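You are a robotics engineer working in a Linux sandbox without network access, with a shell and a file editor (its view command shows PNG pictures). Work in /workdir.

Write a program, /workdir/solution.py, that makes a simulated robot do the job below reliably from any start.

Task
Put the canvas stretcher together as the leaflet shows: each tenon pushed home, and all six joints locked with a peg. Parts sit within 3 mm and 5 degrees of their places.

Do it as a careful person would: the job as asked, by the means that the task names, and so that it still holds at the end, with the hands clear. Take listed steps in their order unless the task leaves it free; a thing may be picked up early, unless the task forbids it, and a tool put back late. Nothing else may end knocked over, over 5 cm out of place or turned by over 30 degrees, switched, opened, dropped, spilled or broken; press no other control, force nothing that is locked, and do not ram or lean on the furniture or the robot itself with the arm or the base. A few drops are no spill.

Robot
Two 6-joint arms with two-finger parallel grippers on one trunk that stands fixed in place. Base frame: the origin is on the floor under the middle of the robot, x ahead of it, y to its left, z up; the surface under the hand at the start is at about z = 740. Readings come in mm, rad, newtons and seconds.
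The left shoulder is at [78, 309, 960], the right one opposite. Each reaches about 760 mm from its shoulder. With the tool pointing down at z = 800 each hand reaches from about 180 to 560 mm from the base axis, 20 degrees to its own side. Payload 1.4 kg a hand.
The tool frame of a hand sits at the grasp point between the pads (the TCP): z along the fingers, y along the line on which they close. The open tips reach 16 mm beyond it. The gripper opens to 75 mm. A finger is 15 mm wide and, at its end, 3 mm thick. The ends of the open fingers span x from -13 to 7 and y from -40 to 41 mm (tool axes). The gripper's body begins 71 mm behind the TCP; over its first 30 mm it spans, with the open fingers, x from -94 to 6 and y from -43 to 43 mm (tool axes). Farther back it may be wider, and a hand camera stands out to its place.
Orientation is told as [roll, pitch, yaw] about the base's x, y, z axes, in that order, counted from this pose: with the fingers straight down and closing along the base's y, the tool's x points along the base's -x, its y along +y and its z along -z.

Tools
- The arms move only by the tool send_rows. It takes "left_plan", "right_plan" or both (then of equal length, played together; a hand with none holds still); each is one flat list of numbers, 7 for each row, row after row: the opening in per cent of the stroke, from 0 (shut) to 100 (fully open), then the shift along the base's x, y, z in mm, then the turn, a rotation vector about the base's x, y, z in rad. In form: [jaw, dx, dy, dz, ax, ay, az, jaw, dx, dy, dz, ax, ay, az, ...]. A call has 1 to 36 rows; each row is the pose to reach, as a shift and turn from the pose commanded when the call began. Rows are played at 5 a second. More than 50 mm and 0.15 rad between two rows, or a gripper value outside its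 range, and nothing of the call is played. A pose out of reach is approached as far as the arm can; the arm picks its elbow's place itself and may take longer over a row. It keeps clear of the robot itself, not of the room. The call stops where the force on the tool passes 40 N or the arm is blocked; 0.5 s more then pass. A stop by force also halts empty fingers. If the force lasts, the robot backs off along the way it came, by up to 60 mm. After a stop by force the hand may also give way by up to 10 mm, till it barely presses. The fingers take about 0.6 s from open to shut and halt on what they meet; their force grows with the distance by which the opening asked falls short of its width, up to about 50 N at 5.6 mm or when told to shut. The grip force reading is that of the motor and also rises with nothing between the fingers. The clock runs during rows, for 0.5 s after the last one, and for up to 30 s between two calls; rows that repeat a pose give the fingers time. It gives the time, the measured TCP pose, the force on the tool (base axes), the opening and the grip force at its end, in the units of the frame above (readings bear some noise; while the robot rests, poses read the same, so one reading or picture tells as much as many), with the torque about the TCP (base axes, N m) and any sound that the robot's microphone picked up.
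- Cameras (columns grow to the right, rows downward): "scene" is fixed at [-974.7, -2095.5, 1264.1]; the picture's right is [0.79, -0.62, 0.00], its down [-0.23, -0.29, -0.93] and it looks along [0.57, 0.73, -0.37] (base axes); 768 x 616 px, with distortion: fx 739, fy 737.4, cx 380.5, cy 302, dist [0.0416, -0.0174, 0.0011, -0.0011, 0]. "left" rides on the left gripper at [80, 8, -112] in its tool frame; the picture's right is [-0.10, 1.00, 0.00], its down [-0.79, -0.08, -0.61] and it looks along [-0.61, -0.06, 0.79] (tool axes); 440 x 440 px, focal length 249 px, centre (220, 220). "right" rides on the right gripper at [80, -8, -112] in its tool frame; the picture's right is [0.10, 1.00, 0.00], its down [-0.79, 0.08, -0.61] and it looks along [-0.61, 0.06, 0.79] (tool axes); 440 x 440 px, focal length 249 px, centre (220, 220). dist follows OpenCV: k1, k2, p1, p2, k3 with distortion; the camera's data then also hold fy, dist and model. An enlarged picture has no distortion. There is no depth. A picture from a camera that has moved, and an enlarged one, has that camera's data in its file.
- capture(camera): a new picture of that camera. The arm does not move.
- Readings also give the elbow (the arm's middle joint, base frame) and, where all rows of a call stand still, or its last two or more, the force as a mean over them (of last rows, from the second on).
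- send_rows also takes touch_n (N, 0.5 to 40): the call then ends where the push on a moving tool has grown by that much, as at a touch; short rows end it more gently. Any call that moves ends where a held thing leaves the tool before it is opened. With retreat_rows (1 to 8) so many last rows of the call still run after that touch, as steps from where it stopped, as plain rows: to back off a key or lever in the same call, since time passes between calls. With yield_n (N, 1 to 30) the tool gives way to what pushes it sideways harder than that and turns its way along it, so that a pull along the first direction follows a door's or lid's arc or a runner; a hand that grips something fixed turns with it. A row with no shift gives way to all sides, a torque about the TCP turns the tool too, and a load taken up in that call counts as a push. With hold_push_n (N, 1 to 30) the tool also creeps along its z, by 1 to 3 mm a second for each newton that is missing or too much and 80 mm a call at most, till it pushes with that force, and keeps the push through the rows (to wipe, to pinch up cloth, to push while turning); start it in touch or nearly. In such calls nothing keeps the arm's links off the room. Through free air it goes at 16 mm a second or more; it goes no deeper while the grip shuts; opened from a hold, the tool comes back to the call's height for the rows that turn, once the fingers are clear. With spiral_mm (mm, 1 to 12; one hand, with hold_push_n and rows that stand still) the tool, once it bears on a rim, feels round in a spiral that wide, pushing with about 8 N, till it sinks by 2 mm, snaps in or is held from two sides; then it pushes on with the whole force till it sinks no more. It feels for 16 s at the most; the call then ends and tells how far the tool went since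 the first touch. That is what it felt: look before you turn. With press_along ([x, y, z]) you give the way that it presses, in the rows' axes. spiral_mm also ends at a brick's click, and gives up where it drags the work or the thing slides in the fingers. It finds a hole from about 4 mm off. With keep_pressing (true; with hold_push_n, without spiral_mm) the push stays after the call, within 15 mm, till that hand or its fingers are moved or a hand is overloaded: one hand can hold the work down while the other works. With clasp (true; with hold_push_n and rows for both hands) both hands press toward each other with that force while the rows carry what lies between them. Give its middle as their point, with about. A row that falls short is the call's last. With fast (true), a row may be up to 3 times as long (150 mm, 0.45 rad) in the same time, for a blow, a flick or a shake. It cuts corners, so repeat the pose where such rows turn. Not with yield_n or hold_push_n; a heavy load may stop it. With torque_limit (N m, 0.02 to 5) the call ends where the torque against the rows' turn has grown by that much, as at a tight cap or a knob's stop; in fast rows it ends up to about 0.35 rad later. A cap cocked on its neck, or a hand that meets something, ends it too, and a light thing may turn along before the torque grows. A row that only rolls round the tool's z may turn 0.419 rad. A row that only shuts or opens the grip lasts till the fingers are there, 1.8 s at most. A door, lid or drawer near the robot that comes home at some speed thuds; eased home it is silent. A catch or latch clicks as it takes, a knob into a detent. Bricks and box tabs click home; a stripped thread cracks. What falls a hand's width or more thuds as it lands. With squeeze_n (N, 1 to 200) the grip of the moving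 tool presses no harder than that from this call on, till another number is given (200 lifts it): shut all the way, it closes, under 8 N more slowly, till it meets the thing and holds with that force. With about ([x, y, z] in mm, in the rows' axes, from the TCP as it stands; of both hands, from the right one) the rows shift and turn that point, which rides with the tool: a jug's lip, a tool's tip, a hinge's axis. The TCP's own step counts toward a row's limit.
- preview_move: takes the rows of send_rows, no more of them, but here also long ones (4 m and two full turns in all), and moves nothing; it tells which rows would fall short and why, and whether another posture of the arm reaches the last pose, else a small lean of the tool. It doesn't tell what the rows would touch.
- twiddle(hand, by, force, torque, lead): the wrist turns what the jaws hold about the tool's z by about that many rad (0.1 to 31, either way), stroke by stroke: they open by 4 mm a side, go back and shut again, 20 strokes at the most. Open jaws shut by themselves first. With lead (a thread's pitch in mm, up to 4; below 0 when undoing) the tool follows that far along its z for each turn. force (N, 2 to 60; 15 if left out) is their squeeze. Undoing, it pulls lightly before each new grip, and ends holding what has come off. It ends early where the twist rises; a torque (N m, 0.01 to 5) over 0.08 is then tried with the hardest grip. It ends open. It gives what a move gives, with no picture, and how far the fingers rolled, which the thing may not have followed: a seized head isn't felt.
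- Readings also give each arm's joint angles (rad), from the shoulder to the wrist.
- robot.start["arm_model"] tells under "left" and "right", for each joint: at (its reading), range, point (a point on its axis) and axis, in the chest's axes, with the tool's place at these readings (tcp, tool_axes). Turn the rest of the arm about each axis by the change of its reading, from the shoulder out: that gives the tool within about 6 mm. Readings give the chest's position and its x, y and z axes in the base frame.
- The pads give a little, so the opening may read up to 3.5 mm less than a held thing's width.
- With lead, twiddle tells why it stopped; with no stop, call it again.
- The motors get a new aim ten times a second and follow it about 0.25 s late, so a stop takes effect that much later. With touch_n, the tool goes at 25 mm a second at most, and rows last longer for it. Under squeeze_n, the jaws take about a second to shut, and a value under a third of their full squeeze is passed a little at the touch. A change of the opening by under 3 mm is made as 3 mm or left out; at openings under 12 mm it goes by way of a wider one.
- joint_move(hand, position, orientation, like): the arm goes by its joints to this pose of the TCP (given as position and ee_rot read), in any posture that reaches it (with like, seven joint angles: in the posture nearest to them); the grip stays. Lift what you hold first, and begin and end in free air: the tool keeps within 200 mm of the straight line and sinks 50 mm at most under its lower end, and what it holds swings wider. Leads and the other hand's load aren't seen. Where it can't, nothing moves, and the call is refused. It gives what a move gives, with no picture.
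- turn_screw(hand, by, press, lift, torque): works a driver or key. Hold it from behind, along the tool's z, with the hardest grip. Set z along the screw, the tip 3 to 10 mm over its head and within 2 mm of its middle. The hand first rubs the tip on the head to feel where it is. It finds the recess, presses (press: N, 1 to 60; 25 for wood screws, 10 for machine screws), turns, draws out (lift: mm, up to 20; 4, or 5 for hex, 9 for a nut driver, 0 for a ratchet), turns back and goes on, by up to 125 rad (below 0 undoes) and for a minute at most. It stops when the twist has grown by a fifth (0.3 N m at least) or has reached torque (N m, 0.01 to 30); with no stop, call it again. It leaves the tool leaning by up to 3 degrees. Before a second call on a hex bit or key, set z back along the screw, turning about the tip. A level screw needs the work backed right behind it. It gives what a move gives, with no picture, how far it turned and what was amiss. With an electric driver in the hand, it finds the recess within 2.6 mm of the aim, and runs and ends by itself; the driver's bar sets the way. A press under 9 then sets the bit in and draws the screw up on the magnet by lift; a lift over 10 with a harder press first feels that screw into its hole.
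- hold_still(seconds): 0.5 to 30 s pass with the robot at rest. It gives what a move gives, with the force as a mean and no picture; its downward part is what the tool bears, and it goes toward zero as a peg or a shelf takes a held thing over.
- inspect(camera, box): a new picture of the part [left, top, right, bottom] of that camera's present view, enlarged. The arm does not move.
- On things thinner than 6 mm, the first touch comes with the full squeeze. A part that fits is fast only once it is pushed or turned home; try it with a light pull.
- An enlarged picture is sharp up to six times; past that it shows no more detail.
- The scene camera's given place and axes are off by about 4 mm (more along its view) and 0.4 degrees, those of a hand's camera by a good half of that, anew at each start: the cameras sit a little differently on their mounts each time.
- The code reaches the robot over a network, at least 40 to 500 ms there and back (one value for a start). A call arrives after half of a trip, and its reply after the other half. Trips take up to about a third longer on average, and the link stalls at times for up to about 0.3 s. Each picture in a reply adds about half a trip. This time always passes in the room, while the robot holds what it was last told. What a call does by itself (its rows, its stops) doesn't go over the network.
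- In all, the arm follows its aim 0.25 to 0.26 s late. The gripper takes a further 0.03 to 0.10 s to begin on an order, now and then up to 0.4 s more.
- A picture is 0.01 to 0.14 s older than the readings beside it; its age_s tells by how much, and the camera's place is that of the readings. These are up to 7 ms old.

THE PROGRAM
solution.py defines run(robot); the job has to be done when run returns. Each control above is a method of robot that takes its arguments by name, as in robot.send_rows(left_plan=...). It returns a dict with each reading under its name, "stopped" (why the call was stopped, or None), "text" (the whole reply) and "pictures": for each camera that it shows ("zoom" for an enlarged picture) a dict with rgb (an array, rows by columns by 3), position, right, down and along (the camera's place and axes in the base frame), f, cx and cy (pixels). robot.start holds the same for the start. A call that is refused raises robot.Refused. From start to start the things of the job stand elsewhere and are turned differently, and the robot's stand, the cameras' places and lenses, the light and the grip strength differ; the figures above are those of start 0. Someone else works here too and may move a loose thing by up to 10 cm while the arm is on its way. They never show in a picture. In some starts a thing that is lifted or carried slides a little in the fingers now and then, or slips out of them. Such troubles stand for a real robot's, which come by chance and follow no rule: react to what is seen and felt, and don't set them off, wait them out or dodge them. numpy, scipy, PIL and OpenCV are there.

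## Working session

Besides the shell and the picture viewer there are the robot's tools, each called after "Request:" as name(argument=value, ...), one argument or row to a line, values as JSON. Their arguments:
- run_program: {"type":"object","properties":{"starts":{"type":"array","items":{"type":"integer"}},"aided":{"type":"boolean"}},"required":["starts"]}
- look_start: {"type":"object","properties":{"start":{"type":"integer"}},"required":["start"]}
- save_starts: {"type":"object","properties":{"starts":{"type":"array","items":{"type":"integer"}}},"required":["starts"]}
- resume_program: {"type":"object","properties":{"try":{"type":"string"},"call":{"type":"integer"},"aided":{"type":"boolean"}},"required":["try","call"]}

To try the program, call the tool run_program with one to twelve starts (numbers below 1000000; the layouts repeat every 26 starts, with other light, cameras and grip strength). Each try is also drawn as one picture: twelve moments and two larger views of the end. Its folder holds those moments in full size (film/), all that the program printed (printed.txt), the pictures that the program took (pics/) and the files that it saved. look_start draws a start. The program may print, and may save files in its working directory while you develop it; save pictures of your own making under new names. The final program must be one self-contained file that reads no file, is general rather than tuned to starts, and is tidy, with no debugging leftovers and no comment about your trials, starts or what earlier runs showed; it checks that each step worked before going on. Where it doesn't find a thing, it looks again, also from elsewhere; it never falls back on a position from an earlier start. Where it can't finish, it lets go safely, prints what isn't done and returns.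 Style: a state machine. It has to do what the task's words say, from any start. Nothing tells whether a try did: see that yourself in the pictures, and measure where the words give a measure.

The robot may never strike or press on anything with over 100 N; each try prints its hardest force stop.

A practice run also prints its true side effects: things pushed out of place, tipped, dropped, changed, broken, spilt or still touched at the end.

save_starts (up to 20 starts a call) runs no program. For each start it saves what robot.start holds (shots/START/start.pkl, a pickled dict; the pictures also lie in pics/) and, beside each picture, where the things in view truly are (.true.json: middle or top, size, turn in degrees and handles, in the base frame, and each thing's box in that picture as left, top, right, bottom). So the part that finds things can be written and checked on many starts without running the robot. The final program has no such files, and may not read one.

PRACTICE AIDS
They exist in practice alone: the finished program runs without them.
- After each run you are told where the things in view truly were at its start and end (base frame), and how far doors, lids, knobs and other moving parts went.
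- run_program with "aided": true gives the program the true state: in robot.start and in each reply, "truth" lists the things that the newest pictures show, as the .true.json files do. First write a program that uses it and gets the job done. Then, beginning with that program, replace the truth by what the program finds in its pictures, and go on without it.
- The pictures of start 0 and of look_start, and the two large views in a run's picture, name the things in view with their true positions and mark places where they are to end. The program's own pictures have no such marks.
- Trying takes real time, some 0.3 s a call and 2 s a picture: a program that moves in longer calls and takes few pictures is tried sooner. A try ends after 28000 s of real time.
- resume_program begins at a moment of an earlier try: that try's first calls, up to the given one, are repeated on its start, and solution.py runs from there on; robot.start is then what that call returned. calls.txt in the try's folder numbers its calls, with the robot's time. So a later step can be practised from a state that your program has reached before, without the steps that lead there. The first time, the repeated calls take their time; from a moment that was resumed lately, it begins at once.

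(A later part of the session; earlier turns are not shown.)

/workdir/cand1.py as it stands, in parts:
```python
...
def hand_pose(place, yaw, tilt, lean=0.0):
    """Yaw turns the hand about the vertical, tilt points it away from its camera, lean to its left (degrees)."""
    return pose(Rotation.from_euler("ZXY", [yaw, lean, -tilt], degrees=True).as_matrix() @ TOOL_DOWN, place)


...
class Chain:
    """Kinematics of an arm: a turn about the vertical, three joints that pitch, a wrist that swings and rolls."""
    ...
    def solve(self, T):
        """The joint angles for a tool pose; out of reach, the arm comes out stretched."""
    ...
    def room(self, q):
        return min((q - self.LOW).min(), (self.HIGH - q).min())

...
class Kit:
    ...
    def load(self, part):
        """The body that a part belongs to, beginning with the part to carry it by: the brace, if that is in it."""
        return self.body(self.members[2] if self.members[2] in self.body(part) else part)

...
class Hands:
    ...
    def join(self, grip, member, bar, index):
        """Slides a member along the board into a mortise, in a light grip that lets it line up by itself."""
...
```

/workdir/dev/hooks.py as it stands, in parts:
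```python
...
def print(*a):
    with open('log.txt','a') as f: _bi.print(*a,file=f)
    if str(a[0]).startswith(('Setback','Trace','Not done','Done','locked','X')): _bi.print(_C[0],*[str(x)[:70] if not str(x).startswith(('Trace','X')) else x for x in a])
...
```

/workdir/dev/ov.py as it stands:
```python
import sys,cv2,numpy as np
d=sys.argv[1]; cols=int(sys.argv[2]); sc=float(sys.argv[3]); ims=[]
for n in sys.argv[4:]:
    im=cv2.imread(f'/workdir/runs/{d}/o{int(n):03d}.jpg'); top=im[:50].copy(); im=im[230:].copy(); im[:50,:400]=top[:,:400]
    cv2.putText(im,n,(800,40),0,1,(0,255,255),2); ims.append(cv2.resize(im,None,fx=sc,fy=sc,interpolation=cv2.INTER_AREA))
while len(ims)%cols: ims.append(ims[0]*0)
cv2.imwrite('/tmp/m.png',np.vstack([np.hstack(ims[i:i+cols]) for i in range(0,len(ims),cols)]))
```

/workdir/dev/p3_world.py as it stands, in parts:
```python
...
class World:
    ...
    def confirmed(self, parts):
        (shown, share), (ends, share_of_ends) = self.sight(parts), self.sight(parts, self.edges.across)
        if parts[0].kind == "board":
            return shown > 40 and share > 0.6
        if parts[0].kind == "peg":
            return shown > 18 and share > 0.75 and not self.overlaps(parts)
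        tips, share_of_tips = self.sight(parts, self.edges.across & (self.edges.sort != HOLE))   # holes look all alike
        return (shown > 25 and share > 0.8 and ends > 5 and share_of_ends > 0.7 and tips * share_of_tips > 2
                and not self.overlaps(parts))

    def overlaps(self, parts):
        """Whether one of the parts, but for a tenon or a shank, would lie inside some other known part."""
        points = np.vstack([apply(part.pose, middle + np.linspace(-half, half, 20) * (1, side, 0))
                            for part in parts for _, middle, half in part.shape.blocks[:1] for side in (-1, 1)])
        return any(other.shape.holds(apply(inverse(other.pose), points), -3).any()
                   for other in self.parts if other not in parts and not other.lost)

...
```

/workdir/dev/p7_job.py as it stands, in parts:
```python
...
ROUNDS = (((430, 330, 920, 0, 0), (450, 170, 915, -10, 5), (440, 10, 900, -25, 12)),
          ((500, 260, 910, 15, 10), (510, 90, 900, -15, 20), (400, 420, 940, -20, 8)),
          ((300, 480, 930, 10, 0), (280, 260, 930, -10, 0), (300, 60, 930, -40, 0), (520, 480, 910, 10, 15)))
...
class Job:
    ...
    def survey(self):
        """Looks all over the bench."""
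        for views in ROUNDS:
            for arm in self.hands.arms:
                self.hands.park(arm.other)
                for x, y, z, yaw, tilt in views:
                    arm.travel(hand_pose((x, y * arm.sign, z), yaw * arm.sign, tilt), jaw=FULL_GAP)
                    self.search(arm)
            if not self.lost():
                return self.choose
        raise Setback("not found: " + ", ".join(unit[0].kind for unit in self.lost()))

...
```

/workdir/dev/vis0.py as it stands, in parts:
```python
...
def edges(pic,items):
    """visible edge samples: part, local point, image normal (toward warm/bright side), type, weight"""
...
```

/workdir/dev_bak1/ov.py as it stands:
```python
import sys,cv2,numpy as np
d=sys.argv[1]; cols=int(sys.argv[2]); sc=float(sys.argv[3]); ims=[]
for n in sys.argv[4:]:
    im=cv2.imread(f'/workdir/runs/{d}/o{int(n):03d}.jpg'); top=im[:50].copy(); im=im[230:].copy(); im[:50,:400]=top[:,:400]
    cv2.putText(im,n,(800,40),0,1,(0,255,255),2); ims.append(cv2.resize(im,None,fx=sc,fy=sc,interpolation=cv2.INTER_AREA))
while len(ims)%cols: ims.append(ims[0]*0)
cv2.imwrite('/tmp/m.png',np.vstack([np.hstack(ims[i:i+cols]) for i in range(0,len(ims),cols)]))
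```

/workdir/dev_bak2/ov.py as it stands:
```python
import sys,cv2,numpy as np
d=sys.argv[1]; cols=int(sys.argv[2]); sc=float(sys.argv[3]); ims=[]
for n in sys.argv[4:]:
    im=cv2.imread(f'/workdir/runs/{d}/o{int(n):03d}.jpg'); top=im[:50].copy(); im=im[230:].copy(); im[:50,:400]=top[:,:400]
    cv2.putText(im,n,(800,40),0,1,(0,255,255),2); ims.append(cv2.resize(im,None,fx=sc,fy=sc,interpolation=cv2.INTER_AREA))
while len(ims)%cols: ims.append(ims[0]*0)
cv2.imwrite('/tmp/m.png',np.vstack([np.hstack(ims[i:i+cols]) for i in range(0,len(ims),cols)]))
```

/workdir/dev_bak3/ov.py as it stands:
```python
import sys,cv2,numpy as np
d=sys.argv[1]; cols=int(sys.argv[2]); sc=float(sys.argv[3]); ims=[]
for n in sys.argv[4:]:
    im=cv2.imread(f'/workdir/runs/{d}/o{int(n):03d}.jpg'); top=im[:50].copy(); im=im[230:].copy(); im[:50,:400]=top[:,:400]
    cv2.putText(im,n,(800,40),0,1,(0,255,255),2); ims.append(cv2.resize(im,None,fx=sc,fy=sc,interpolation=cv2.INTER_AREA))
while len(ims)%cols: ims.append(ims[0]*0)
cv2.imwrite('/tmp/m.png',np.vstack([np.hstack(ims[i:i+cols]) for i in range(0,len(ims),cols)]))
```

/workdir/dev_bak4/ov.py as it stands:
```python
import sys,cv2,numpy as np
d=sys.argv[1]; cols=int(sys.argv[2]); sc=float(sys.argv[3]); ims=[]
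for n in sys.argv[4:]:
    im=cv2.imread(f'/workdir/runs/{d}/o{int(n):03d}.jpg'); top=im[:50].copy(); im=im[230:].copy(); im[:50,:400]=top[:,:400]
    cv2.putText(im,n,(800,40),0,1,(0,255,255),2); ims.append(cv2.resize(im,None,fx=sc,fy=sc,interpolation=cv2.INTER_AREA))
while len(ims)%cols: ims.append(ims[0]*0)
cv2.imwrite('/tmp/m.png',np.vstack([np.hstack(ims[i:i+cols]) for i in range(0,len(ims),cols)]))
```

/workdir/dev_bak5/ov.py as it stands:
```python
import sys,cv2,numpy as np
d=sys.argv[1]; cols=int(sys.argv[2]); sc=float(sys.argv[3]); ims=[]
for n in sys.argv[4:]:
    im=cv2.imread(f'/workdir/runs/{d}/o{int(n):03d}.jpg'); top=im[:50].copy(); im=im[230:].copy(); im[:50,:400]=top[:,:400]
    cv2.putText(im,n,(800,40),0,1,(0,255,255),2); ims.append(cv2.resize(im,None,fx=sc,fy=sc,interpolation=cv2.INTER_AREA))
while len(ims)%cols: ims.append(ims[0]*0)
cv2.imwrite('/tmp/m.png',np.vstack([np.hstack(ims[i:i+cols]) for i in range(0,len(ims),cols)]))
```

Request:
run_program(
  starts=[6234,20038,20051,20048,20024,20037,20021,20074,20049,20006,20027,20007],
)

```text
start 6234: the program ran to its end; ended at 1377 s after 660 calls; force stops 0; side effects: none; picture: runs/044_start6234/film.png
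truly, at the start (base frame, mm): long stretcher bar middle [443.0, 48.0, 761.0], turned -92.0 degrees; long stretcher bar middle [565.0, 300.0, 761.0], turned 178.0 degrees; short stretcher bar middle [551.0, -180.0, 761.0], turned -92.0 degrees; short stretcher bar middle [548.0, -265.0, 761.0], turned -92.0 degrees; narrow cross brace middle [568.0, 390.0, 761.0], turned -92.0 degrees; locking peg middle [421.0, -341.0, 768.0], turned -92.0 degrees; locking peg middle [471.0, -343.0, 768.0], turned -92.0 degrees; locking peg middle [521.0, -344.0, 768.0], turned -92.0 degrees; locking peg middle [571.0, -346.0, 768.0], turned -92.0 degrees; locking peg middle [621.0, -347.0, 768.0], turned -92.0 degrees; locking peg middle [671.0, -349.0, 768.0], turned -92.0 degrees
truly, at the end (base frame, mm): long stretcher bar middle [628.0, -1.0, 761.0], turned 88.0 degrees; long stretcher bar middle [427.0, 3.0, 761.0], turned -92.0 degrees; short stretcher bar middle [523.0, -129.0, 761.0], turned -91.0 degrees; short stretcher bar middle [533.0, 131.0, 761.0], turned 89.0 degrees; narrow cross brace middle [528.0, 1.0, 761.0], turned 89.0 degrees; locking peg middle [621.0, -131.0, 768.0], turned 99.0 degrees; locking peg middle [434.0, 133.0, 768.0], turned -64.0 degrees; locking peg middle [626.0, -1.0, 768.0], turned 77.0 degrees; locking peg middle [429.0, 2.0, 768.0], turned -93.0 degrees; locking peg middle [425.0, -128.0, 768.0], turned -93.0 degrees; locking peg middle [631.0, 129.0, 768.0], turned 77.0 degrees
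660 Done: all six joints are closed and locked.

start 20038: the program ran to its end; ended at 1265 s after 627 calls; force stops 0; side effects: none; picture: runs/044_start20038/film.png
truly, at the start (base frame, mm): long stretcher bar middle [449.0, 89.0, 761.0], turned -92.0 degrees; long stretcher bar middle [574.0, 339.0, 761.0], turned 178.0 degrees; short stretcher bar middle [554.0, -141.0, 761.0], turned -92.0 degrees; short stretcher bar middle [550.0, -226.0, 761.0], turned -92.0 degrees; narrow cross brace middle [578.0, 429.0, 761.0], turned -92.0 degrees; locking peg middle [422.0, -300.0, 768.0], turned -92.0 degrees; locking peg middle [522.0, -304.0, 768.0], turned -92.0 degrees; locking peg middle [572.0, -307.0, 768.0], turned -92.0 degrees
truly, at the end (base frame, mm): long stretcher bar middle [635.0, -15.0, 761.0], turned 88.0 degrees; long stretcher bar middle [434.0, -12.0, 761.0], turned -92.0 degrees; short stretcher bar middle [530.0, -143.0, 761.0], turned -91.0 degrees; short stretcher bar middle [539.0, 117.0, 761.0], turned 89.0 degrees; narrow cross brace middle [535.0, -13.0, 761.0], turned 89.0 degrees; locking peg middle [629.0, -144.0, 768.0], turned 121.0 degrees; locking peg middle [633.0, -14.0, 768.0], turned 100.0 degrees; locking peg middle [432.0, -142.0, 768.0], turned -93.0 degrees; locking peg middle [637.0, 115.0, 768.0], turned 81.0 degrees; stretcher work board middle [563.0, 84.0, 755.0], turned -92.0 degrees
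627 Done: all six joints are closed and locked.

start 20051: the program ran to its end; ended at 1327 s after 462 calls; force stops 0; side effects: none; picture: runs/044_start20051/film.png
truly, at the start (base frame, mm): long stretcher bar middle [445.0, 88.0, 761.0], turned -92.0 degrees; long stretcher bar middle [569.0, 339.0, 761.0], turned 178.0 degrees; short stretcher bar middle [551.0, -141.0, 761.0], turned -92.0 degrees; short stretcher bar middle [548.0, -226.0, 761.0], turned -92.0 degrees; narrow cross brace middle [572.0, 429.0, 761.0], turned -92.0 degrees; locking peg middle [670.0, -310.0, 768.0], turned -92.0 degrees
truly, at the end (base frame, mm): long stretcher bar middle [445.0, 88.0, 761.0], turned -92.0 degrees; long stretcher bar middle [569.0, 339.0, 761.0], turned 178.0 degrees; short stretcher bar middle [551.0, -141.0, 761.0], turned -92.0 degrees; short stretcher bar middle [548.0, -226.0, 761.0], turned -92.0 degrees; narrow cross brace middle [572.0, 429.0, 761.0], turned -92.0 degrees; locking peg middle [420.0, -301.0, 768.0], turned -92.0 degrees; locking peg middle [470.0, -303.0, 768.0], turned -92.0 degrees; locking peg middle [520.0, -305.0, 768.0], turned -92.0 degrees; stretcher work board middle [559.0, 84.0, 755.0], turned -92.0 degrees
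46 Setback: not found: long bar
92 Setback: not found: long bar
138 Setback: not found: long bar
184 Setback: not found: long bar
230 Setback: not found: long bar
276 Setback: not found: long bar
322 Setback: not found: long bar
368 Setback: not found: long bar
414 Setback: not found: long bar
460 Setback: not found: long bar
462 Not done: 6 joints have no peg pressed home, and 6 of them are not kno

start 20048: the program ran to its end; ended at 1421 s after 742 calls; force stops 0; side effects: none; picture: runs/044_start20048/film.png
truly, at the start (base frame, mm): long stretcher bar middle [449.0, 45.0, 761.0], turned -91.0 degrees; long stretcher bar middle [568.0, 298.0, 761.0], turned 179.0 degrees; short stretcher bar middle [561.0, -182.0, 761.0], turned -91.0 degrees; short stretcher bar middle [559.0, -267.0, 761.0], turned -91.0 degrees; narrow cross brace middle [569.0, 388.0, 761.0], turned -91.0 degrees; locking peg middle [433.0, -345.0, 768.0], turned -91.0 degrees; locking peg middle [483.0, -345.0, 768.0], turned -91.0 degrees; locking peg middle [533.0, -346.0, 768.0], turned -91.0 degrees; locking peg middle [583.0, -347.0, 768.0], turned -91.0 degrees; locking peg middle [633.0, -348.0, 768.0], turned -91.0 degrees; locking peg middle [683.0, -348.0, 768.0], turned -91.0 degrees
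truly, at the end (base frame, mm): long stretcher bar middle [628.0, 0.0, 761.0], turned 89.0 degrees; long stretcher bar middle [427.0, 0.0, 761.0], turned -91.0 degrees; short stretcher bar middle [525.0, -130.0, 761.0], turned -90.0 degrees; short stretcher bar middle [530.0, 130.0, 761.0], turned 90.0 degrees; narrow cross brace middle [527.0, 0.0, 761.0], turned 90.0 degrees; locking peg middle [623.0, -130.0, 768.0], turned 100.0 degrees; locking peg middle [626.0, 0.0, 768.0], turned 78.0 degrees; locking peg middle [628.0, 130.0, 768.0], turned 100.0 degrees
338 Setback: a peg does not go in
742 Done: all six joints are closed and locked.

start 20024: the program ran to its end; ended at 1626 s after 715 calls; force stops 0; side effects: none; picture: runs/044_start20024/film.png
truly, at the start (base frame, mm): long stretcher bar middle [451.0, 84.0, 761.0], turned -92.0 degrees; long stretcher bar middle [575.0, 335.0, 761.0], turned 178.0 degrees; short stretcher bar middle [559.0, -145.0, 761.0], turned -92.0 degrees; short stretcher bar middle [556.0, -230.0, 761.0], turned -92.0 degrees; narrow cross brace middle [578.0, 425.0, 761.0], turned -92.0 degrees; locking peg middle [428.0, -306.0, 768.0], turned -92.0 degrees; locking peg middle [478.0, -307.0, 768.0], turned -92.0 degrees; locking peg middle [528.0, -309.0, 768.0], turned -92.0 degrees; locking peg middle [578.0, -311.0, 768.0], turned -92.0 degrees; locking peg middle [628.0, -312.0, 768.0], turned -92.0 degrees; locking peg middle [678.0, -314.0, 768.0], turned -92.0 degrees
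truly, at the end (base frame, mm): long stretcher bar middle [641.0, -13.0, 761.0], turned 88.0 degrees; long stretcher bar middle [440.0, -8.0, 761.0], turned -92.0 degrees; short stretcher bar middle [535.0, -140.0, 761.0], turned -91.0 degrees; short stretcher bar middle [545.0, 120.0, 761.0], turned 88.0 degrees; narrow cross brace middle [540.0, -10.0, 761.0], turned 89.0 degrees; locking peg middle [633.0, -143.0, 768.0], turned 122.0 degrees; locking peg middle [447.0, 122.0, 768.0], turned -65.0 degrees; locking peg middle [639.0, -13.0, 768.0], turned 78.0 degrees; locking peg middle [442.0, -8.0, 768.0], turned -94.0 degrees; locking peg middle [437.0, -138.0, 768.0], turned -95.0 degrees; locking peg middle [644.0, 117.0, 768.0], turned 77.0 degrees; stretcher work board middle [566.0, 80.0, 755.0], turned -92.0 degrees
486 Setback: the long bar is not where it was
715 Done: all six joints are closed and locked.

start 20037: the program ran to its end; ended at 1309 s after 652 calls; force stops 0; side effects: none; picture: runs/044_start20037/film.png
truly, at the start (base frame, mm): long stretcher bar middle [446.0, 27.0, 761.0], turned -90.0 degrees; long stretcher bar middle [561.0, 282.0, 761.0], turned -180.0 degrees; short stretcher bar middle [561.0, -198.0, 761.0], turned -90.0 degrees; short stretcher bar middle [561.0, -283.0, 761.0], turned -90.0 degrees; narrow cross brace middle [561.0, 372.0, 761.0], turned -90.0 degrees; locking peg middle [436.0, -363.0, 768.0], turned -90.0 degrees; locking peg middle [486.0, -363.0, 768.0], turned -90.0 degrees; locking peg middle [536.0, -363.0, 768.0], turned -90.0 degrees; locking peg middle [586.0, -363.0, 768.0], turned -90.0 degrees; locking peg middle [636.0, -363.0, 768.0], turned -90.0 degrees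; locking peg middle [686.0, -363.0, 768.0], turned -90.0 degrees
truly, at the end (base frame, mm): long stretcher bar middle [635.0, -1.0, 761.0], turned 92.0 degrees; long stretcher bar middle [434.0, -10.0, 761.0], turned -88.0 degrees; short stretcher bar middle [538.0, -135.0, 761.0], turned -87.0 degrees; short stretcher bar middle [530.0, 124.0, 761.0], turned 93.0 degrees; narrow cross brace middle [535.0, -5.0, 761.0], turned 93.0 degrees; locking peg middle [636.0, -131.0, 768.0], turned 126.0 degrees; locking peg middle [632.0, -1.0, 768.0], turned 81.0 degrees; locking peg middle [441.0, -140.0, 768.0], turned -89.0 degrees; locking peg middle [629.0, 129.0, 768.0], turned 13.0 degrees
652 Done: all six joints are closed and locked.

start 20021: the program ran to its end; ended at 1347 s after 632 calls; force stops 0; side effects: none; picture: runs/044_start20021/film.png
truly, at the start (base frame, mm): long stretcher bar middle [451.0, 43.0, 761.0], turned -92.0 degrees; long stretcher bar middle [574.0, 294.0, 761.0], turned 178.0 degrees; short stretcher bar middle [560.0, -185.0, 761.0], turned -92.0 degrees; short stretcher bar middle [557.0, -270.0, 761.0], turned -92.0 degrees; narrow cross brace middle [576.0, 384.0, 761.0], turned -92.0 degrees; locking peg middle [430.0, -347.0, 768.0], turned -92.0 degrees; locking peg middle [480.0, -348.0, 768.0], turned -92.0 degrees; locking peg middle [530.0, -350.0, 768.0], turned -92.0 degrees; locking peg middle [580.0, -351.0, 768.0], turned -92.0 degrees; locking peg middle [630.0, -352.0, 768.0], turned -92.0 degrees; locking peg middle [680.0, -354.0, 768.0], turned -92.0 degrees; stretcher work board middle [566.0, 40.0, 755.0], turned -92.0 degrees
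truly, at the end (base frame, mm): long stretcher bar middle [636.0, -6.0, 761.0], turned 88.0 degrees; long stretcher bar middle [435.0, -3.0, 761.0], turned -92.0 degrees; short stretcher bar middle [531.0, -134.0, 761.0], turned -91.0 degrees; short stretcher bar middle [539.0, 126.0, 761.0], turned 89.0 degrees; narrow cross brace middle [535.0, -4.0, 761.0], turned 89.0 degrees; locking peg middle [629.0, -136.0, 768.0], turned 122.0 degrees; locking peg middle [633.0, -6.0, 768.0], turned 77.0 degrees; locking peg middle [433.0, -133.0, 768.0], turned -91.0 degrees; locking peg middle [637.0, 124.0, 768.0], turned 93.0 degrees
632 Done: all six joints are closed and locked.

start 20074: the program ran to its end; ended at 1532 s after 689 calls; force stops 0; side effects: none; picture: runs/044_start20074/film.png
truly, at the start (base frame, mm): long stretcher bar middle [449.0, 45.0, 761.0], turned -91.0 degrees; long stretcher bar middle [568.0, 298.0, 761.0], turned 179.0 degrees; short stretcher bar middle [561.0, -182.0, 761.0], turned -91.0 degrees; short stretcher bar middle [559.0, -267.0, 761.0], turned -91.0 degrees; narrow cross brace middle [569.0, 388.0, 761.0], turned -91.0 degrees; locking peg middle [533.0, -346.0, 768.0], turned -91.0 degrees; locking peg middle [583.0, -347.0, 768.0], turned -91.0 degrees; locking peg middle [633.0, -348.0, 768.0], turned -91.0 degrees; locking peg middle [683.0, -348.0, 768.0], turned -91.0 degrees
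truly, at the end (base frame, mm): long stretcher bar middle [636.0, 4.0, 761.0], turned 90.0 degrees; long stretcher bar middle [435.0, 1.0, 761.0], turned -90.0 degrees; short stretcher bar middle [536.0, -128.0, 761.0], turned -89.0 degrees; short stretcher bar middle [535.0, 132.0, 761.0], turned 91.0 degrees; narrow cross brace middle [536.0, 2.0, 761.0], turned 91.0 degrees; locking peg middle [634.0, -125.0, 768.0], turned 101.0 degrees; locking peg middle [634.0, 4.0, 768.0], turned 79.0 degrees; locking peg middle [438.0, -129.0, 768.0], turned -91.0 degrees; locking peg middle [634.0, 134.0, 768.0], turned 85.0 degrees
689 Done: all six joints are closed and locked.

start 20049: the program ran to its end; ended at 1334 s after 462 calls; force stops 0; side effects: none; picture: runs/044_start20049/film.png
truly, at the start (base frame, mm): long stretcher bar middle [440.0, 63.0, 761.0], turned -91.0 degrees; long stretcher bar middle [559.0, 316.0, 761.0], turned 179.0 degrees; short stretcher bar middle [551.0, -164.0, 761.0], turned -91.0 degrees; short stretcher bar middle [549.0, -249.0, 761.0], turned -91.0 degrees; narrow cross brace middle [561.0, 406.0, 761.0], turned -91.0 degrees; locking peg middle [673.0, -331.0, 768.0], turned -91.0 degrees
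truly, at the end (base frame, mm): long stretcher bar middle [440.0, 63.0, 761.0], turned -91.0 degrees; long stretcher bar middle [559.0, 316.0, 761.0], turned 179.0 degrees; short stretcher bar middle [551.0, -164.0, 761.0], turned -91.0 degrees; short stretcher bar middle [549.0, -249.0, 761.0], turned -91.0 degrees; narrow cross brace middle [561.0, 406.0, 761.0], turned -91.0 degrees; locking peg middle [423.0, -327.0, 768.0], turned -91.0 degrees; locking peg middle [473.0, -328.0, 768.0], turned -91.0 degrees; stretcher work board middle [555.0, 61.0, 755.0], turned -91.0 degrees
46 Setback: not found: long bar
92 Setback: not found: long bar
138 Setback: not found: long bar
184 Setback: not found: long bar
230 Setback: not found: long bar
276 Setback: not found: long bar
322 Setback: not found: long bar
368 Setback: not found: long bar
414 Setback: not found: long bar
460 Setback: not found: long bar
462 Not done: 6 joints have no peg pressed home, and 6 of them are not kno

start 20006: the program ran to its end; ended at 1431 s after 699 calls; force stops 0; side effects: none; picture: runs/044_start20006/film.png
truly, at the start (base frame, mm): long stretcher bar middle [448.0, 53.0, 761.0], turned -91.0 degrees; long stretcher bar middle [566.0, 306.0, 761.0], turned 179.0 degrees; short stretcher bar middle [560.0, -174.0, 761.0], turned -91.0 degrees; short stretcher bar middle [559.0, -259.0, 761.0], turned -91.0 degrees; narrow cross brace middle [568.0, 396.0, 761.0], turned -91.0 degrees; locking peg middle [433.0, -337.0, 768.0], turned -91.0 degrees; locking peg middle [483.0, -338.0, 768.0], turned -91.0 degrees; locking peg middle [533.0, -338.0, 768.0], turned -91.0 degrees; locking peg middle [583.0, -339.0, 768.0], turned -91.0 degrees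; locking peg middle [633.0, -340.0, 768.0], turned -91.0 degrees; locking peg middle [683.0, -340.0, 768.0], turned -91.0 degrees
truly, at the end (base frame, mm): long stretcher bar middle [632.0, -8.0, 761.0], turned 89.0 degrees; long stretcher bar middle [431.0, -9.0, 761.0], turned -91.0 degrees; short stretcher bar middle [530.0, -138.0, 761.0], turned -90.0 degrees; short stretcher bar middle [533.0, 122.0, 761.0], turned 90.0 degrees; narrow cross brace middle [532.0, -8.0, 761.0], turned 90.0 degrees; locking peg middle [628.0, -138.0, 768.0], turned 100.0 degrees; locking peg middle [435.0, 121.0, 768.0], turned -71.0 degrees; locking peg middle [630.0, -8.0, 768.0], turned 78.0 degrees; locking peg middle [433.0, -9.0, 768.0], turned -91.0 degrees; locking peg middle [432.0, -138.0, 768.0], turned -91.0 degrees; locking peg middle [631.0, 122.0, 768.0], turned 83.0 degrees; stretcher work board middle [563.0, 51.0, 755.0], turned -91.0 degrees
46 Setback: not found: long bar
104 Setback: the short bar is not where it was
699 Done: all six joints are closed and locked.

start 20027: the program ran to its end; ended at 1192 s after 632 calls; force stops 0; side effects: none; picture: runs/044_start20027/film.png
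truly, at the start (base frame, mm): long stretcher bar middle [446.0, 44.0, 761.0], turned -92.0 degrees; long stretcher bar middle [570.0, 295.0, 761.0], turned 178.0 degrees; short stretcher bar middle [553.0, -185.0, 761.0], turned -92.0 degrees; short stretcher bar middle [550.0, -270.0, 761.0], turned -92.0 degrees; narrow cross brace middle [573.0, 385.0, 761.0], turned -92.0 degrees; locking peg middle [422.0, -345.0, 768.0], turned -92.0 degrees; locking peg middle [622.0, -352.0, 768.0], turned -92.0 degrees; locking peg middle [672.0, -354.0, 768.0], turned -92.0 degrees
truly, at the end (base frame, mm): long stretcher bar middle [633.0, -5.0, 761.0], turned 89.0 degrees; long stretcher bar middle [431.0, -3.0, 761.0], turned -91.0 degrees; short stretcher bar middle [529.0, -134.0, 761.0], turned -90.0 degrees; short stretcher bar middle [534.0, 126.0, 761.0], turned 90.0 degrees; narrow cross brace middle [532.0, -4.0, 761.0], turned 90.0 degrees; locking peg middle [627.0, -135.0, 768.0], turned 123.0 degrees; locking peg middle [630.0, -5.0, 768.0], turned 77.0 degrees; locking peg middle [431.0, -133.0, 768.0], turned -93.0 degrees; locking peg middle [633.0, 125.0, 768.0], turned 91.0 degrees
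632 Done: all six joints are closed and locked.

start 20007: the program ran to its end; ended at 1243 s after 633 calls; force stops 0; side effects: none; picture: runs/044_start20007/film.png
truly, at the start (base frame, mm): long stretcher bar middle [454.0, 39.0, 761.0], turned -91.0 degrees; long stretcher bar middle [574.0, 292.0, 761.0], turned 179.0 degrees; short stretcher bar middle [564.0, -188.0, 761.0], turned -91.0 degrees; short stretcher bar middle [562.0, -273.0, 761.0], turned -91.0 degrees; narrow cross brace middle [576.0, 382.0, 761.0], turned -91.0 degrees; locking peg middle [436.0, -351.0, 768.0], turned -91.0 degrees; locking peg middle [486.0, -352.0, 768.0], turned -91.0 degrees; locking peg middle [536.0, -353.0, 768.0], turned -91.0 degrees; locking peg middle [586.0, -354.0, 768.0], turned -91.0 degrees; locking peg middle [636.0, -355.0, 768.0], turned -91.0 degrees; locking peg middle [686.0, -356.0, 768.0], turned -91.0 degrees
truly, at the end (base frame, mm): long stretcher bar middle [639.0, -7.0, 761.0], turned 89.0 degrees; long stretcher bar middle [438.0, -7.0, 761.0], turned -91.0 degrees; short stretcher bar middle [536.0, -137.0, 761.0], turned -90.0 degrees; short stretcher bar middle [540.0, 123.0, 761.0], turned 90.0 degrees; narrow cross brace middle [538.0, -7.0, 761.0], turned 90.0 degrees; locking peg middle [634.0, -137.0, 768.0], turned 103.0 degrees; locking peg middle [442.0, 123.0, 768.0], turned -61.0 degrees; locking peg middle [636.0, -7.0, 768.0], turned 100.0 degrees; locking peg middle [440.0, -7.0, 768.0], turned -91.0 degrees; locking peg middle [438.0, -137.0, 768.0], turned -91.0 degrees; locking peg middle [639.0, 123.0, 768.0], turned 88.0 degrees
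633 Done: all six joints are closed and locked.
```

```bash
cd /workdir && for s in 20051 20049 20006; do echo; head -34 runs/044_start$s/log.txt | cut -c1-150; done; python3 dev/ov.py 044_start20049 4 0.42 3 4 5 6 9 10 11 12 16 17 19 20
```

```text
== call 0 t 0 survey
  1 R search<survey 
     found bd0 [565.7 81.0 752.0 | 0.0 0.0 -3.3] 196 0.84
     found s3 [546.4 -226.1 761.0 | 0.0 0.0 -2.4] 65 0.98
  2 R search<survey 
     found s4 [544.3 -139.5 761.0 | 0.0 0.0 -1.3] 111 0.99
  3 R search<survey 
     found L1 [435.1 89.4 761.0 | -0.0 0.0 -91.5] 164 0.98
  4 L search<survey 
  5 L search<survey 
  6 L search<survey 
  7 R search<survey 
  8 R search<survey 
  9 R search<survey 
  10 L search<survey 
     found br5 [561.7 427.3 761.0 | 0.0 -0.0 178.1] 85 0.99
  11 L search<survey 
  12 L search<survey 
  13 R search<survey 
  14 R search<survey 
  15 R search<survey 
  16 R search<survey 
  17 L search<survey 
  18 L search<survey 
  19 L search<survey 
  20 L search<survey 
Setback: not found: long bar
== call 46 t 146 recover
== call 46 t 146 choose
== call 46 t 146 survey
  21 R search<survey 
  22 R search<survey 
  23 R search<survey 
  24 L search<survey 

== call 0 t 0 survey
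  1 R search<survey 
     found bd0 [544.8 64.5 752.0 | 0.0 0.0 0.1] 169 0.81
     found s3 [551.2 -246.3 761.0 | 0.0 0.0 179.1] 79 0.97
     found s4 [547.3 -159.2 761.0 | 0.0 0.0 0.5] 59 0.99
  2 R search<survey 
  3 R search<survey 
     found L1 [437.8 68.1 761.0 | 0.0 0.0 -90.2] 163 0.99
  4 L search<survey 
  5 L search<survey 
  6 L search<survey 
  7 R search<survey 
  8 R search<survey 
  9 R search<survey 
  10 L search<survey 
     found br5 [559.0 409.3 761.0 | 0.0 -0.0 179.4] 82 0.99
  11 L search<survey 
  12 L search<survey 
  13 R search<survey 
  14 R search<survey 
  15 R search<survey 
  16 R search<survey 
  17 L search<survey 
  18 L search<survey 
  19 L search<survey 
  20 L search<survey 
Setback: not found: long bar
== call 46 t 146 recover
== call 46 t 146 choose
== call 46 t 146 survey
  21 R search<survey 
  22 R search<survey 
  23 R search<survey 
  24 L search<survey 

== call 0 t 0 survey
  1 R search<survey 
     found bd0 [531.0 61.7 752.0 | 0.0 0.0 3.4] 169 0.81
     found s3 [551.1 -251.8 761.0 | 0.0 0.0 -178.3] 82 0.98
     found s4 [544.6 -164.9 761.0 | 0.0 0.0 2.5] 57 0.99
  2 R search<survey 
     found L1 [433.3 62.2 761.0 | 0.0 0.0 -89.2] 87 0.99
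  3 R search<survey 
  4 L search<survey 
  5 L search<survey 
  6 L search<survey 
  7 R search<survey 
  8 R search<survey 
  9 R search<survey 
  10 L search<survey 
     found br5 [555.6 403.3 761.0 | 0.0 0.0 179.7] 84 0.98
  11 L search<survey 
  12 L search<survey 
  13 R search<survey 
  14 R search<survey 
  15 R search<survey 
  16 R search<survey 
  17 L search<survey 
  18 L search<survey 
  19 L search<survey 
  20 L search<survey 
Setback: not found: long bar
== call 46 t 150 recover
== call 46 t 150 choose
== call 46 t 150 survey
  21 R search<survey 
  22 R search<survey 
  23 R search<survey 
  24 L search<survey 
```

View /tmp/m.png

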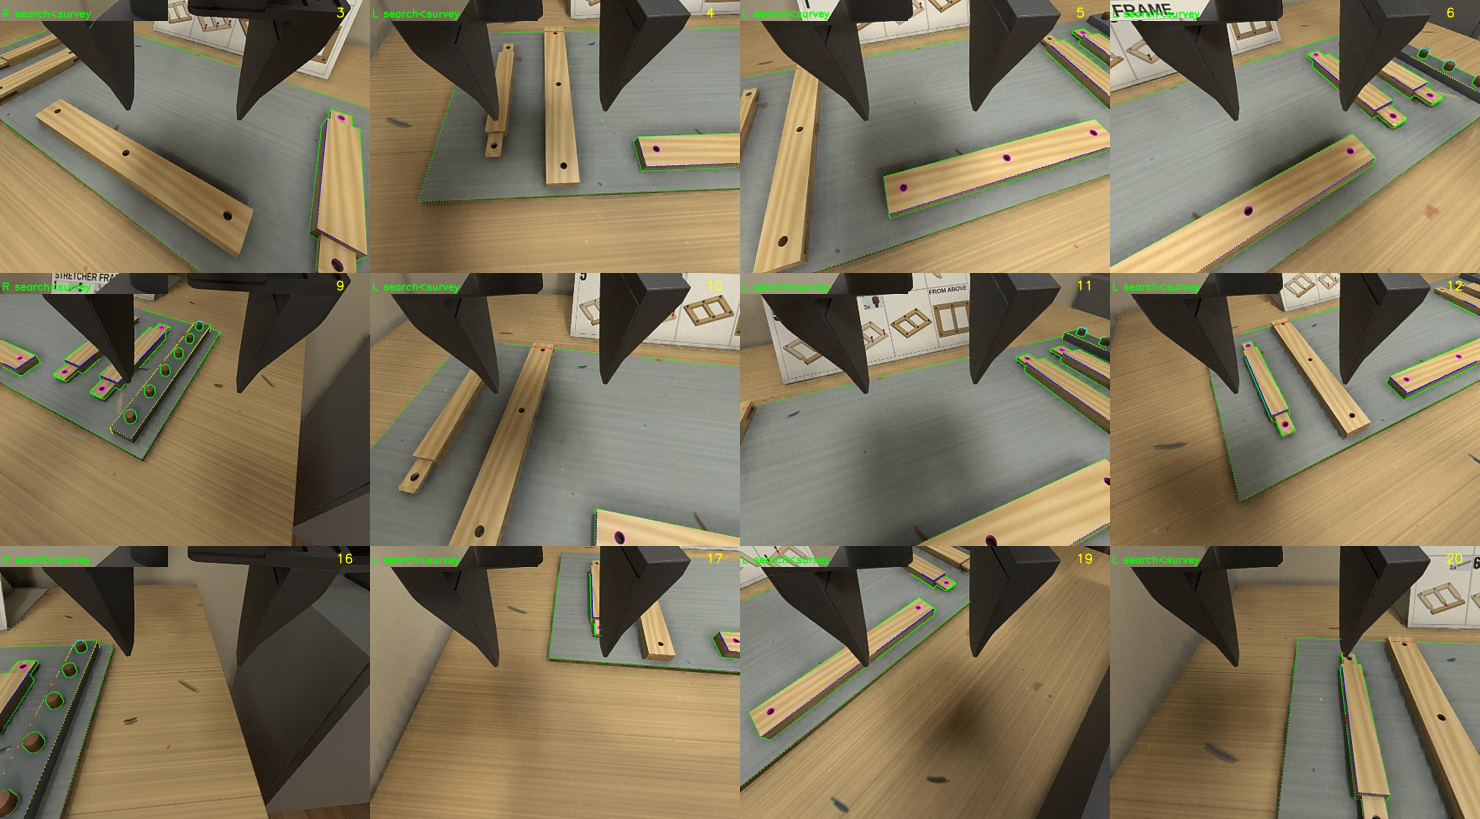

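```bash
cd /workdir && python3 - <<'E'
import sys; sys.path.insert(0,'dev'); from ed import sub
sub('p3_world.py',
(("        tips, share_of_tips =","    def overlaps"),
"""        if shown < 25 or share < 0.8 or ends < 5 or share_of_ends < 0.7 or self.overlaps(parts):
            return False
        # a short stretch of a bar looks the same one hole farther on
        matched = self.edges.points[self.good & (self.edges.owner == self.parts.index(parts[0]))]
        return len(parts) > 1 or np.ptp(matched[:, 0]) > 0.6 * parts[0].shape.size[0]

"""))
sub('p7_job.py',
('''        """Looks all over the bench."""
''','''        """Looks all over the bench, from somewhat other places after each setback."""
        change = 15 * np.sin(self.setbacks * np.array([4, 2, 0, 1, 3]))
'''),
("for x, y, z, yaw, tilt in views:","for x, y, z, yaw, tilt in views + change * (1, 2, 0, 0.7, 0.3):"))
E
cat > /tmp/t.py <<'E'
import pickle,glob
src=''.join(open(f).read() for f in sorted(glob.glob('/workdir/dev/p[1-7]_*.py'))); exec(src)
st=pickle.load(open('/workdir/shots/20049/start.pkl','rb'))
for side,sg in (('left',1),('right',-1)):
    c=Chain(st,side)
    for k in range(10):
        change = 15 * np.sin(k * np.array([4, 2, 0, 1, 3]))
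        print(side,k,' '.join('%.2f'%c.room(c.solve(hand_pose((x,y*sg,z),yaw*sg,t))) for v in ROUNDS for x,y,z,yaw,t in v+change*(1,2,0,.7,.3)))
E
python3 /tmp/t.py
for s in 20048 20024 20006; do echo; echo $s; grep -n -B22 -A12 "Setback: [at]" runs/044_start$s/log.txt | cut -c1-200; done
```

```text
left 0 0.28 0.33 0.26 0.39 0.42 0.40 0.37 0.41 0.31 0.18
left 1 0.32 0.39 0.47 0.44 0.61 0.41 0.38 0.42 0.37 0.21
left 2 0.22 0.22 -0.37 0.27 0.08 0.37 0.35 0.39 0.23 0.02
left 3 0.35 0.39 0.35 0.46 0.52 0.45 0.42 0.44 0.35 0.38
left 4 0.23 0.30 0.37 0.34 0.47 0.33 0.32 0.38 0.30 -0.13
left 5 0.33 0.36 0.17 0.44 0.37 0.42 0.42 0.46 0.34 0.23
left 6 0.24 0.26 0.10 0.33 0.33 0.36 0.34 0.37 0.23 0.23
left 7 0.36 0.44 0.53 0.49 0.61 0.45 0.42 0.47 0.42 0.20
left 8 0.16 0.17 -0.20 0.23 0.09 0.31 0.29 0.35 0.20 -0.24
left 9 0.42 0.46 0.41 0.53 0.59 0.51 0.47 0.47 0.40 0.56
right 0 0.28 0.33 0.26 0.39 0.42 0.40 0.37 0.41 0.31 0.18
right 1 0.32 0.39 0.47 0.44 0.61 0.41 0.38 0.42 0.37 0.21
right 2 0.22 0.22 -0.41 0.27 0.08 0.37 0.35 0.39 0.23 0.02
right 3 0.35 0.39 0.35 0.46 0.52 0.45 0.42 0.44 0.35 0.38
right 4 0.23 0.30 0.37 0.34 0.47 0.33 0.32 0.38 0.30 -0.13
right 5 0.33 0.36 0.17 0.44 0.37 0.42 0.42 0.46 0.34 0.23
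right 6 0.24 0.26 0.09 0.33 0.33 0.36 0.34 0.37 0.23 0.23
right 7 0.36 0.44 0.53 0.49 0.61 0.45 0.42 0.47 0.42 0.20
right 8 0.16 0.17 -0.21 0.23 0.09 0.31 0.29 0.35 0.20 -0.24
right 9 0.42 0.46 0.41 0.53 0.59 0.51 0.47 0.47 0.40 0.56

20048
198-  131 R watch_peg<watch L1:132/1.00(22/1.0) p8:17/1.00(5/1.0) rel [0.7 3.4 32.6 ^ -0.1 -0.6] F [-5.  -2.6  0. ]
199-  132 L watch<insert_peg s3:21/0.54(0/0.0) p8:18/0.80(5/0.7) EYE [0.7 3.3 32.7 ^ -0.1 -0.6] 18/0.80
200-  133 R watch_peg<watch L1:129/1.00(20/1.0) p8:16/1.00(5/1.0) rel [-1.1 1.9 32.6 ^ 0.2 -0.2] F [-1.  -1.5  0. ]
201-  134 L watch<insert_peg s3:20/0.52(0/0.0) EYE [-1.2 1.8 32.7 ^ 0.3 -0.1] 18/0.82
202-  135 R watch_peg<watch L1:128/1.00(18/1.0) p8:16/1.00(5/1.0) rel [0.1 1.9 31.2 ^ 0.0 -0.1] F [ 0.8  0.6 -0.1]
203-  136 L watch<insert_peg s3:21/0.50(0/0.0) EYE [0.1 1.9 31.2 ^ 0.1 -0.2] 18/0.82
204-  137 R watch_peg<insert_peg<lock L1:119/1.00(15/1.0) p8:16/0.76(5/0.5) rel [-2.3 2.2 25.7 ^ 0.8 -0.1] F [1.1 0.8 4.3]
205-  138 R watch_peg<watch L1:123/1.00(13/1.0) p8:17/0.80(5/0.4) rel [0.1 0.1 30.4 ^ -0.0 0.4] F [ 0.1 -0.5 -0.2]
206-  139 L watch<insert_peg s3:21/0.50(0/0.0) p8:18/0.80(5/0.7) EYE [0.1 0.1 30.5 ^ 0.0 0.3] 18/0.80
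207-  140 R watch_peg<watch L1:131/1.00(21/1.0) p8:16/1.00(5/1.0) rel [-0.8 2.8 33.1 ^ 0.2 -0.2] F [-1.1 -1.4  0.5]
208-  141 L watch<insert_peg s3:19/0.54(0/0.0) p8:19/0.77(6/0.7) EYE [-0.9 2.8 33.0 ^ 0.2 -0.2] 19/0.77
209-  142 R watch_peg<watch L1:132/1.00(21/1.0) p8:16/1.00(5/1.0) rel [-0.8 2.6 33.9 ^ 0.1 -0.4] F [ 2.6  2.1 -0.5]
210-  143 L watch<insert_peg s3:20/0.52(0/0.0) p8:18/0.80(5/0.7) EYE [-0.9 2.6 33.8 ^ 0.1 -0.4] 18/0.80
211-  144 R watch_peg<watch L1:133/1.00(21/1.0) p8:17/1.00(5/1.0) rel [0.1 3.0 33.7 ^ 0.0 -0.1] F [-0.2 -0.5  0.4]
212-  145 L watch<insert_peg s3:19/0.55(0/0.0) EYE [0.1 3.1 33.7 ^ 0.0 -0.1] 18/0.86
213-        servo failed [-1.01  0.13 -1.66] [-0.03  0.12  0.21] sag [ 0.27 -0.31 -0.61]
214-  146 R watch_peg<insert_peg<lock L1:103/1.00(5/1.0) p8:10/0.95(0/0.0) rel [-0.6 1.7 19.8 ^ 0.4 0.1] F [1.1 0.7 2.4]
215-  147 R watch_peg<drive_peg<insert_peg<lock L1:103/1.00(5/1.0) p8:10/0.89(0/0.0) rel [-0.5 1.8 19.8 ^ 0.3 0.1] F [0.2 0.7 7.4]
216-  148 R watch_peg<drive_peg<insert_peg<lock L1:101/1.00(3/1.0) p8:10/0.89(0/0.0) rel [-0.4 1.8 19.8 ^ 0.4 -0.2] F [ 0.5  0.5 12.6]
217-  149 R watch_peg<drive_peg<insert_peg<lock L1:101/1.00(3/1.0) p8:9/0.82(0/0.0) rel [-0.4 1.9 19.7 ^ 0.3 -0.1] F [ 0.6  0.2 14.8]
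218-  150 R watch_peg<drive_peg<insert_peg<lock L1:101/1.00(3/1.0) p8:9/0.82(0/0.0) rel [-0.4 1.9 19.8 ^ 0.1 0.1] F [-0.6 -1.1 19.1]
219-  151 R watch_peg<drive_peg<insert_peg<lock L1:104/1.00(3/1.0) p8:9/0.82(0/0.0) rel [-0.4 2.0 19.6 ^ 0.2 -0.0] F [-1.8 -1.4 23.9]
220:Setback: a peg does not go in
221-== call 338 t 641 recover
222-  152 L insert_peg<rack_peg<free<recover 
223-  153 R check_hold<_c<insert_peg<rack_peg 
224-  154 R watch_peg<watch bd0:78/0.95(26/1.0) p8:17/1.00(5/1.0) rel [-25.3 -390.6 50.6 ^ 0.2 0.2] F [2.2 0.  0.3]
225-  155 L watch<insert_peg p8:25/0.78(5/0.7) EYE [-24.7 -390.5 49.8 ^ 0.2 0.2] 25/0.78
226-  156 R watch_peg<watch bd0:53/0.94(6/1.0) p8:17/1.00(5/1.0) rel [-26.3 -389.8 36.3 ^ 0.2 -0.1] F [ 1.6 -0.1 -0.9]
227-  157 L watch<insert_peg p8:24/0.75(5/0.7) EYE [-26.4 -389.7 36.2 ^ 0.3 -0.1] 24/0.75
228-  158 R watch_peg<watch bd0:74/0.96(24/1.0) p8:16/1.00(5/1.0) rel [-24.1 -390.7 44.4 ^ -0.1 -0.1] F [-0.9  0.  -0.7]
229-  159 L watch<insert_peg p8:25/0.79(5/0.7) EYE [-24.0 -390.7 44.2 ^ -0.0 -0.1] 25/0.79
230-  160 R watch_peg<watch bd0:70/0.94(19/1.0) p8:17/1.00(5/1.0) rel [-24.9 -389.2 41.6 ^ -0.0 0.2] F [-0.2 -0.4 -0.1]
231-  161 L watch<insert_peg p8:24/0.78(5/0.7) EYE [-24.9 -389.2 41.7 ^ -0.0 0.2] 24/0.78
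232-  162 R watch_peg<watch bd0:73/0.96(22/1.0) p8:16/1.00(5/1.0) rel [-24.0 -390.6 43.6 ^ -0.1 -0.1] F [0.5 0.2 0.8]

20024
299-     take L2 left [-15.0 0.0 10.5 | 180.0 22.0 180.0]
300-  199 L take<carry<move L2:103/0.99(14/1.0)
301-  200 L take L2:110/0.99(15/1.0)
302-  201 L take L2:111/0.96(15/1.0)
303-  202 L take<carry<move L2:88/0.92(15/0.7)
304-     gap 39.4 in hand [-15.6 0.8 13.2 | -180.0 21.9 179.8]
305-  203 L check_hold<_c<carry<move L2:77/0.94(15/0.9)
306-  204 L check_hold<_c<carry<move bd0:38/0.79(17/0.6) L2:56/0.99(21/1.0)
307-  205 L set_down<move L2:98/0.93(22/1.0) br5:82/0.87(17/0.6)
308-  206 L set_down<move L2:117/0.87(21/0.8) br5:92/0.85(20/0.6)
309-== call 470 t 1088 choose L1[681.2 -14.1 761.0 | 0.0 0.0 88.2] gaps -0.1 0.1 -0.0 pegs -0.0 0.0 0.0
310-== call 470 t 1088 fit br5[581.2 -11.0 761.0 | -0.0 0.0 -1.8] L2[436.1 -5.3 761.0 | 0.0 -0.0 -92.3] 1
311-     take br5 right [-55.0 0.0 10.5 | 180.0 28.0 180.0]
312-  207 R take<join<fit bd0:19/0.68(19/0.7) br5:99/0.92(21/0.6)
313-  208 R take bd0:9/0.28(9/0.3) br5:89/0.91(21/0.6)
314-   SORTED OUT, lost: []
315-  209 R take br5:81/0.89(23/0.7)
316-  210 R take<join<fit br5:54/0.83(22/0.7)
317-     gap 27.6 in hand [-56.9 1.5 12.2 | -179.9 27.8 -179.6]
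318-  211 L holding_down<__enter__<join<fit L2:71/0.97(13/1.0) s3:25/0.81(6/0.4)
319-   SORTED OUT, lost: ['L2']
320-  212 L holding_down<__enter__ 
321:Setback: the long bar is not where it was
322-== call 486 t 1134 recover
323-== call 489 t 1139 choose L1[681.2 -16.0 761.0 | 0.0 0.0 86.9] gaps 0.0 0.0 0.0 pegs 0.0 0.0 0.0
324-== call 489 t 1139 seek L2+0[436.2 -3.1 761.0 | -0.0 -0.0 -92.3]
325-  213 R search<seek 
326-     found L2 [440.9 -34.3 761.0 | 0.0 -0.0 -92.4] 163 0.85
327-== call 492 t 1147 choose L1[682.1 -16.0 761.0 | -0.0 -0.0 88.2] gaps -0.0 0.0 -0.0 pegs 0.0 0.0 -0.0
328-== call 492 t 1147 lay L2[440.9 -34.3 761.0 | 0.0 -0.0 -92.4] [438.3 -8.2 761.0 | 0.0 0.0 -91.8]
329-== call 492 t 1147 move L2+0[440.9 -34.3 761.0 | 0.0 -0.0 -92.4] right hold [15.0 0.0 10.5 | 180.0 22.0 -0.0] -> [438.3 -8.2 761.0 | 0.0 0.0 -91.8]
330-     take L2 right [15.0 0.0 10.5 | 180.0 22.0 -0.0]
331-  214 R take<carry<move L2:114/1.00(21/1.0)
332-  215 R take L2:123/1.00(21/1.0)
333-  216 R take L2:124/1.00(22/1.0)

20006
49-  33 R set_down<move s4:94/0.98(22/0.9)
50-  34 R set_down<move L2:49/0.93(8/0.6) s4:90/1.00(14/1.0)
51-== call 80 t 228 choose
52-== call 80 t 228 lay L1[440.1 57.6 761.0 | -0.0 -0.0 -90.5] [429.6 -0.2 761.0 | -0.0 0.0 -90.3]
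53-== call 80 t 228 move L1+0[440.1 57.6 761.0 | -0.0 -0.0 -90.5] left hold [0.0 0.0 10.5 | 180.0 22.0 180.0] -> [429.6 -0.2 761.0 | -0.0 0.0 -90.3]
54-     take L1 left [0.0 0.0 10.5 | 180.0 22.0 180.0]
55-  35 L take<carry<move L1:114/0.92(22/1.0)
56-  36 L take L1:122/0.97(23/1.0) s3:8/0.66(5/0.5)
57-  37 L take L1:125/1.00(24/1.0)
58-  38 L take<carry<move L1:98/0.99(24/1.0)
59-     gap 39.3 in hand [0.8 -2.3 10.5 | -179.7 21.8 180.0]
60-  39 L check_hold<_c<carry<move bd0:13/0.78(8/0.7) L1:58/0.97(24/1.0)
61-  40 L check_hold<_c<carry<move L1:50/0.99(16/1.0)
62-  41 L set_down<move L1:99/0.99(23/1.0)
63-  42 L set_down<move L1:118/0.94(22/1.0)
64-== call 100 t 268 choose
65-== call 100 t 268 lay s4[515.3 19.1 761.0 | 0.0 -0.0 89.9] [575.7 126.6 761.0 | 0.0 0.0 -0.4]
66-== call 100 t 268 move s4+0[515.3 19.1 761.0 | 0.0 -0.0 89.9] left hold [-0.0 0.0 10.5 | 180.0 28.0 -0.0] -> [575.7 126.6 761.0 | -0.0 -0.0 179.6]
67-     take s4 left [-0.0 0.0 10.5 | 180.0 28.0 -0.0]
68-  43 L take<carry<move s3:37/0.77(6/1.0) s4:91/1.00(14/1.0)
69-   SORTED OUT, lost: ['s4']
70-  44 L take s3:38/0.69(6/0.4)
71:Setback: the short bar is not where it was
72-== call 104 t 276 recover
73-== call 105 t 278 choose
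74-== call 105 t 278 seek s4+0[515.9 18.7 761.0 | 0.0 -0.0 89.9]
75-  45 L search<seek 
76-     found s4 [512.3 -63.6 761.0 | 0.0 0.0 90.1] 129 0.98
77-== call 107 t 284 choose
78-== call 107 t 284 lay s4[512.3 -63.6 761.0 | 0.0 0.0 90.1] [575.9 126.0 761.0 | -0.0 -0.0 -0.4]
79-== call 107 t 284 move s4+0[512.3 -63.6 761.0 | 0.0 0.0 90.1] left hold [0.0 0.0 10.5 | 180.0 40.0 -0.0] -> [575.9 126.0 761.0 | 0.0 0.0 179.6]
80-     take s4 left [0.0 0.0 10.5 | 180.0 40.0 -0.0]
81-  46 L take<carry<move s4:82/1.00(15/1.0)
82-  47 L take bd0:31/0.72(11/0.6) s3:52/0.72(14/0.4) s4:103/0.86(12/0.7)
83-  48 L take bd0:26/0.73(8/0.8) s4:121/0.98(33/0.9)
```

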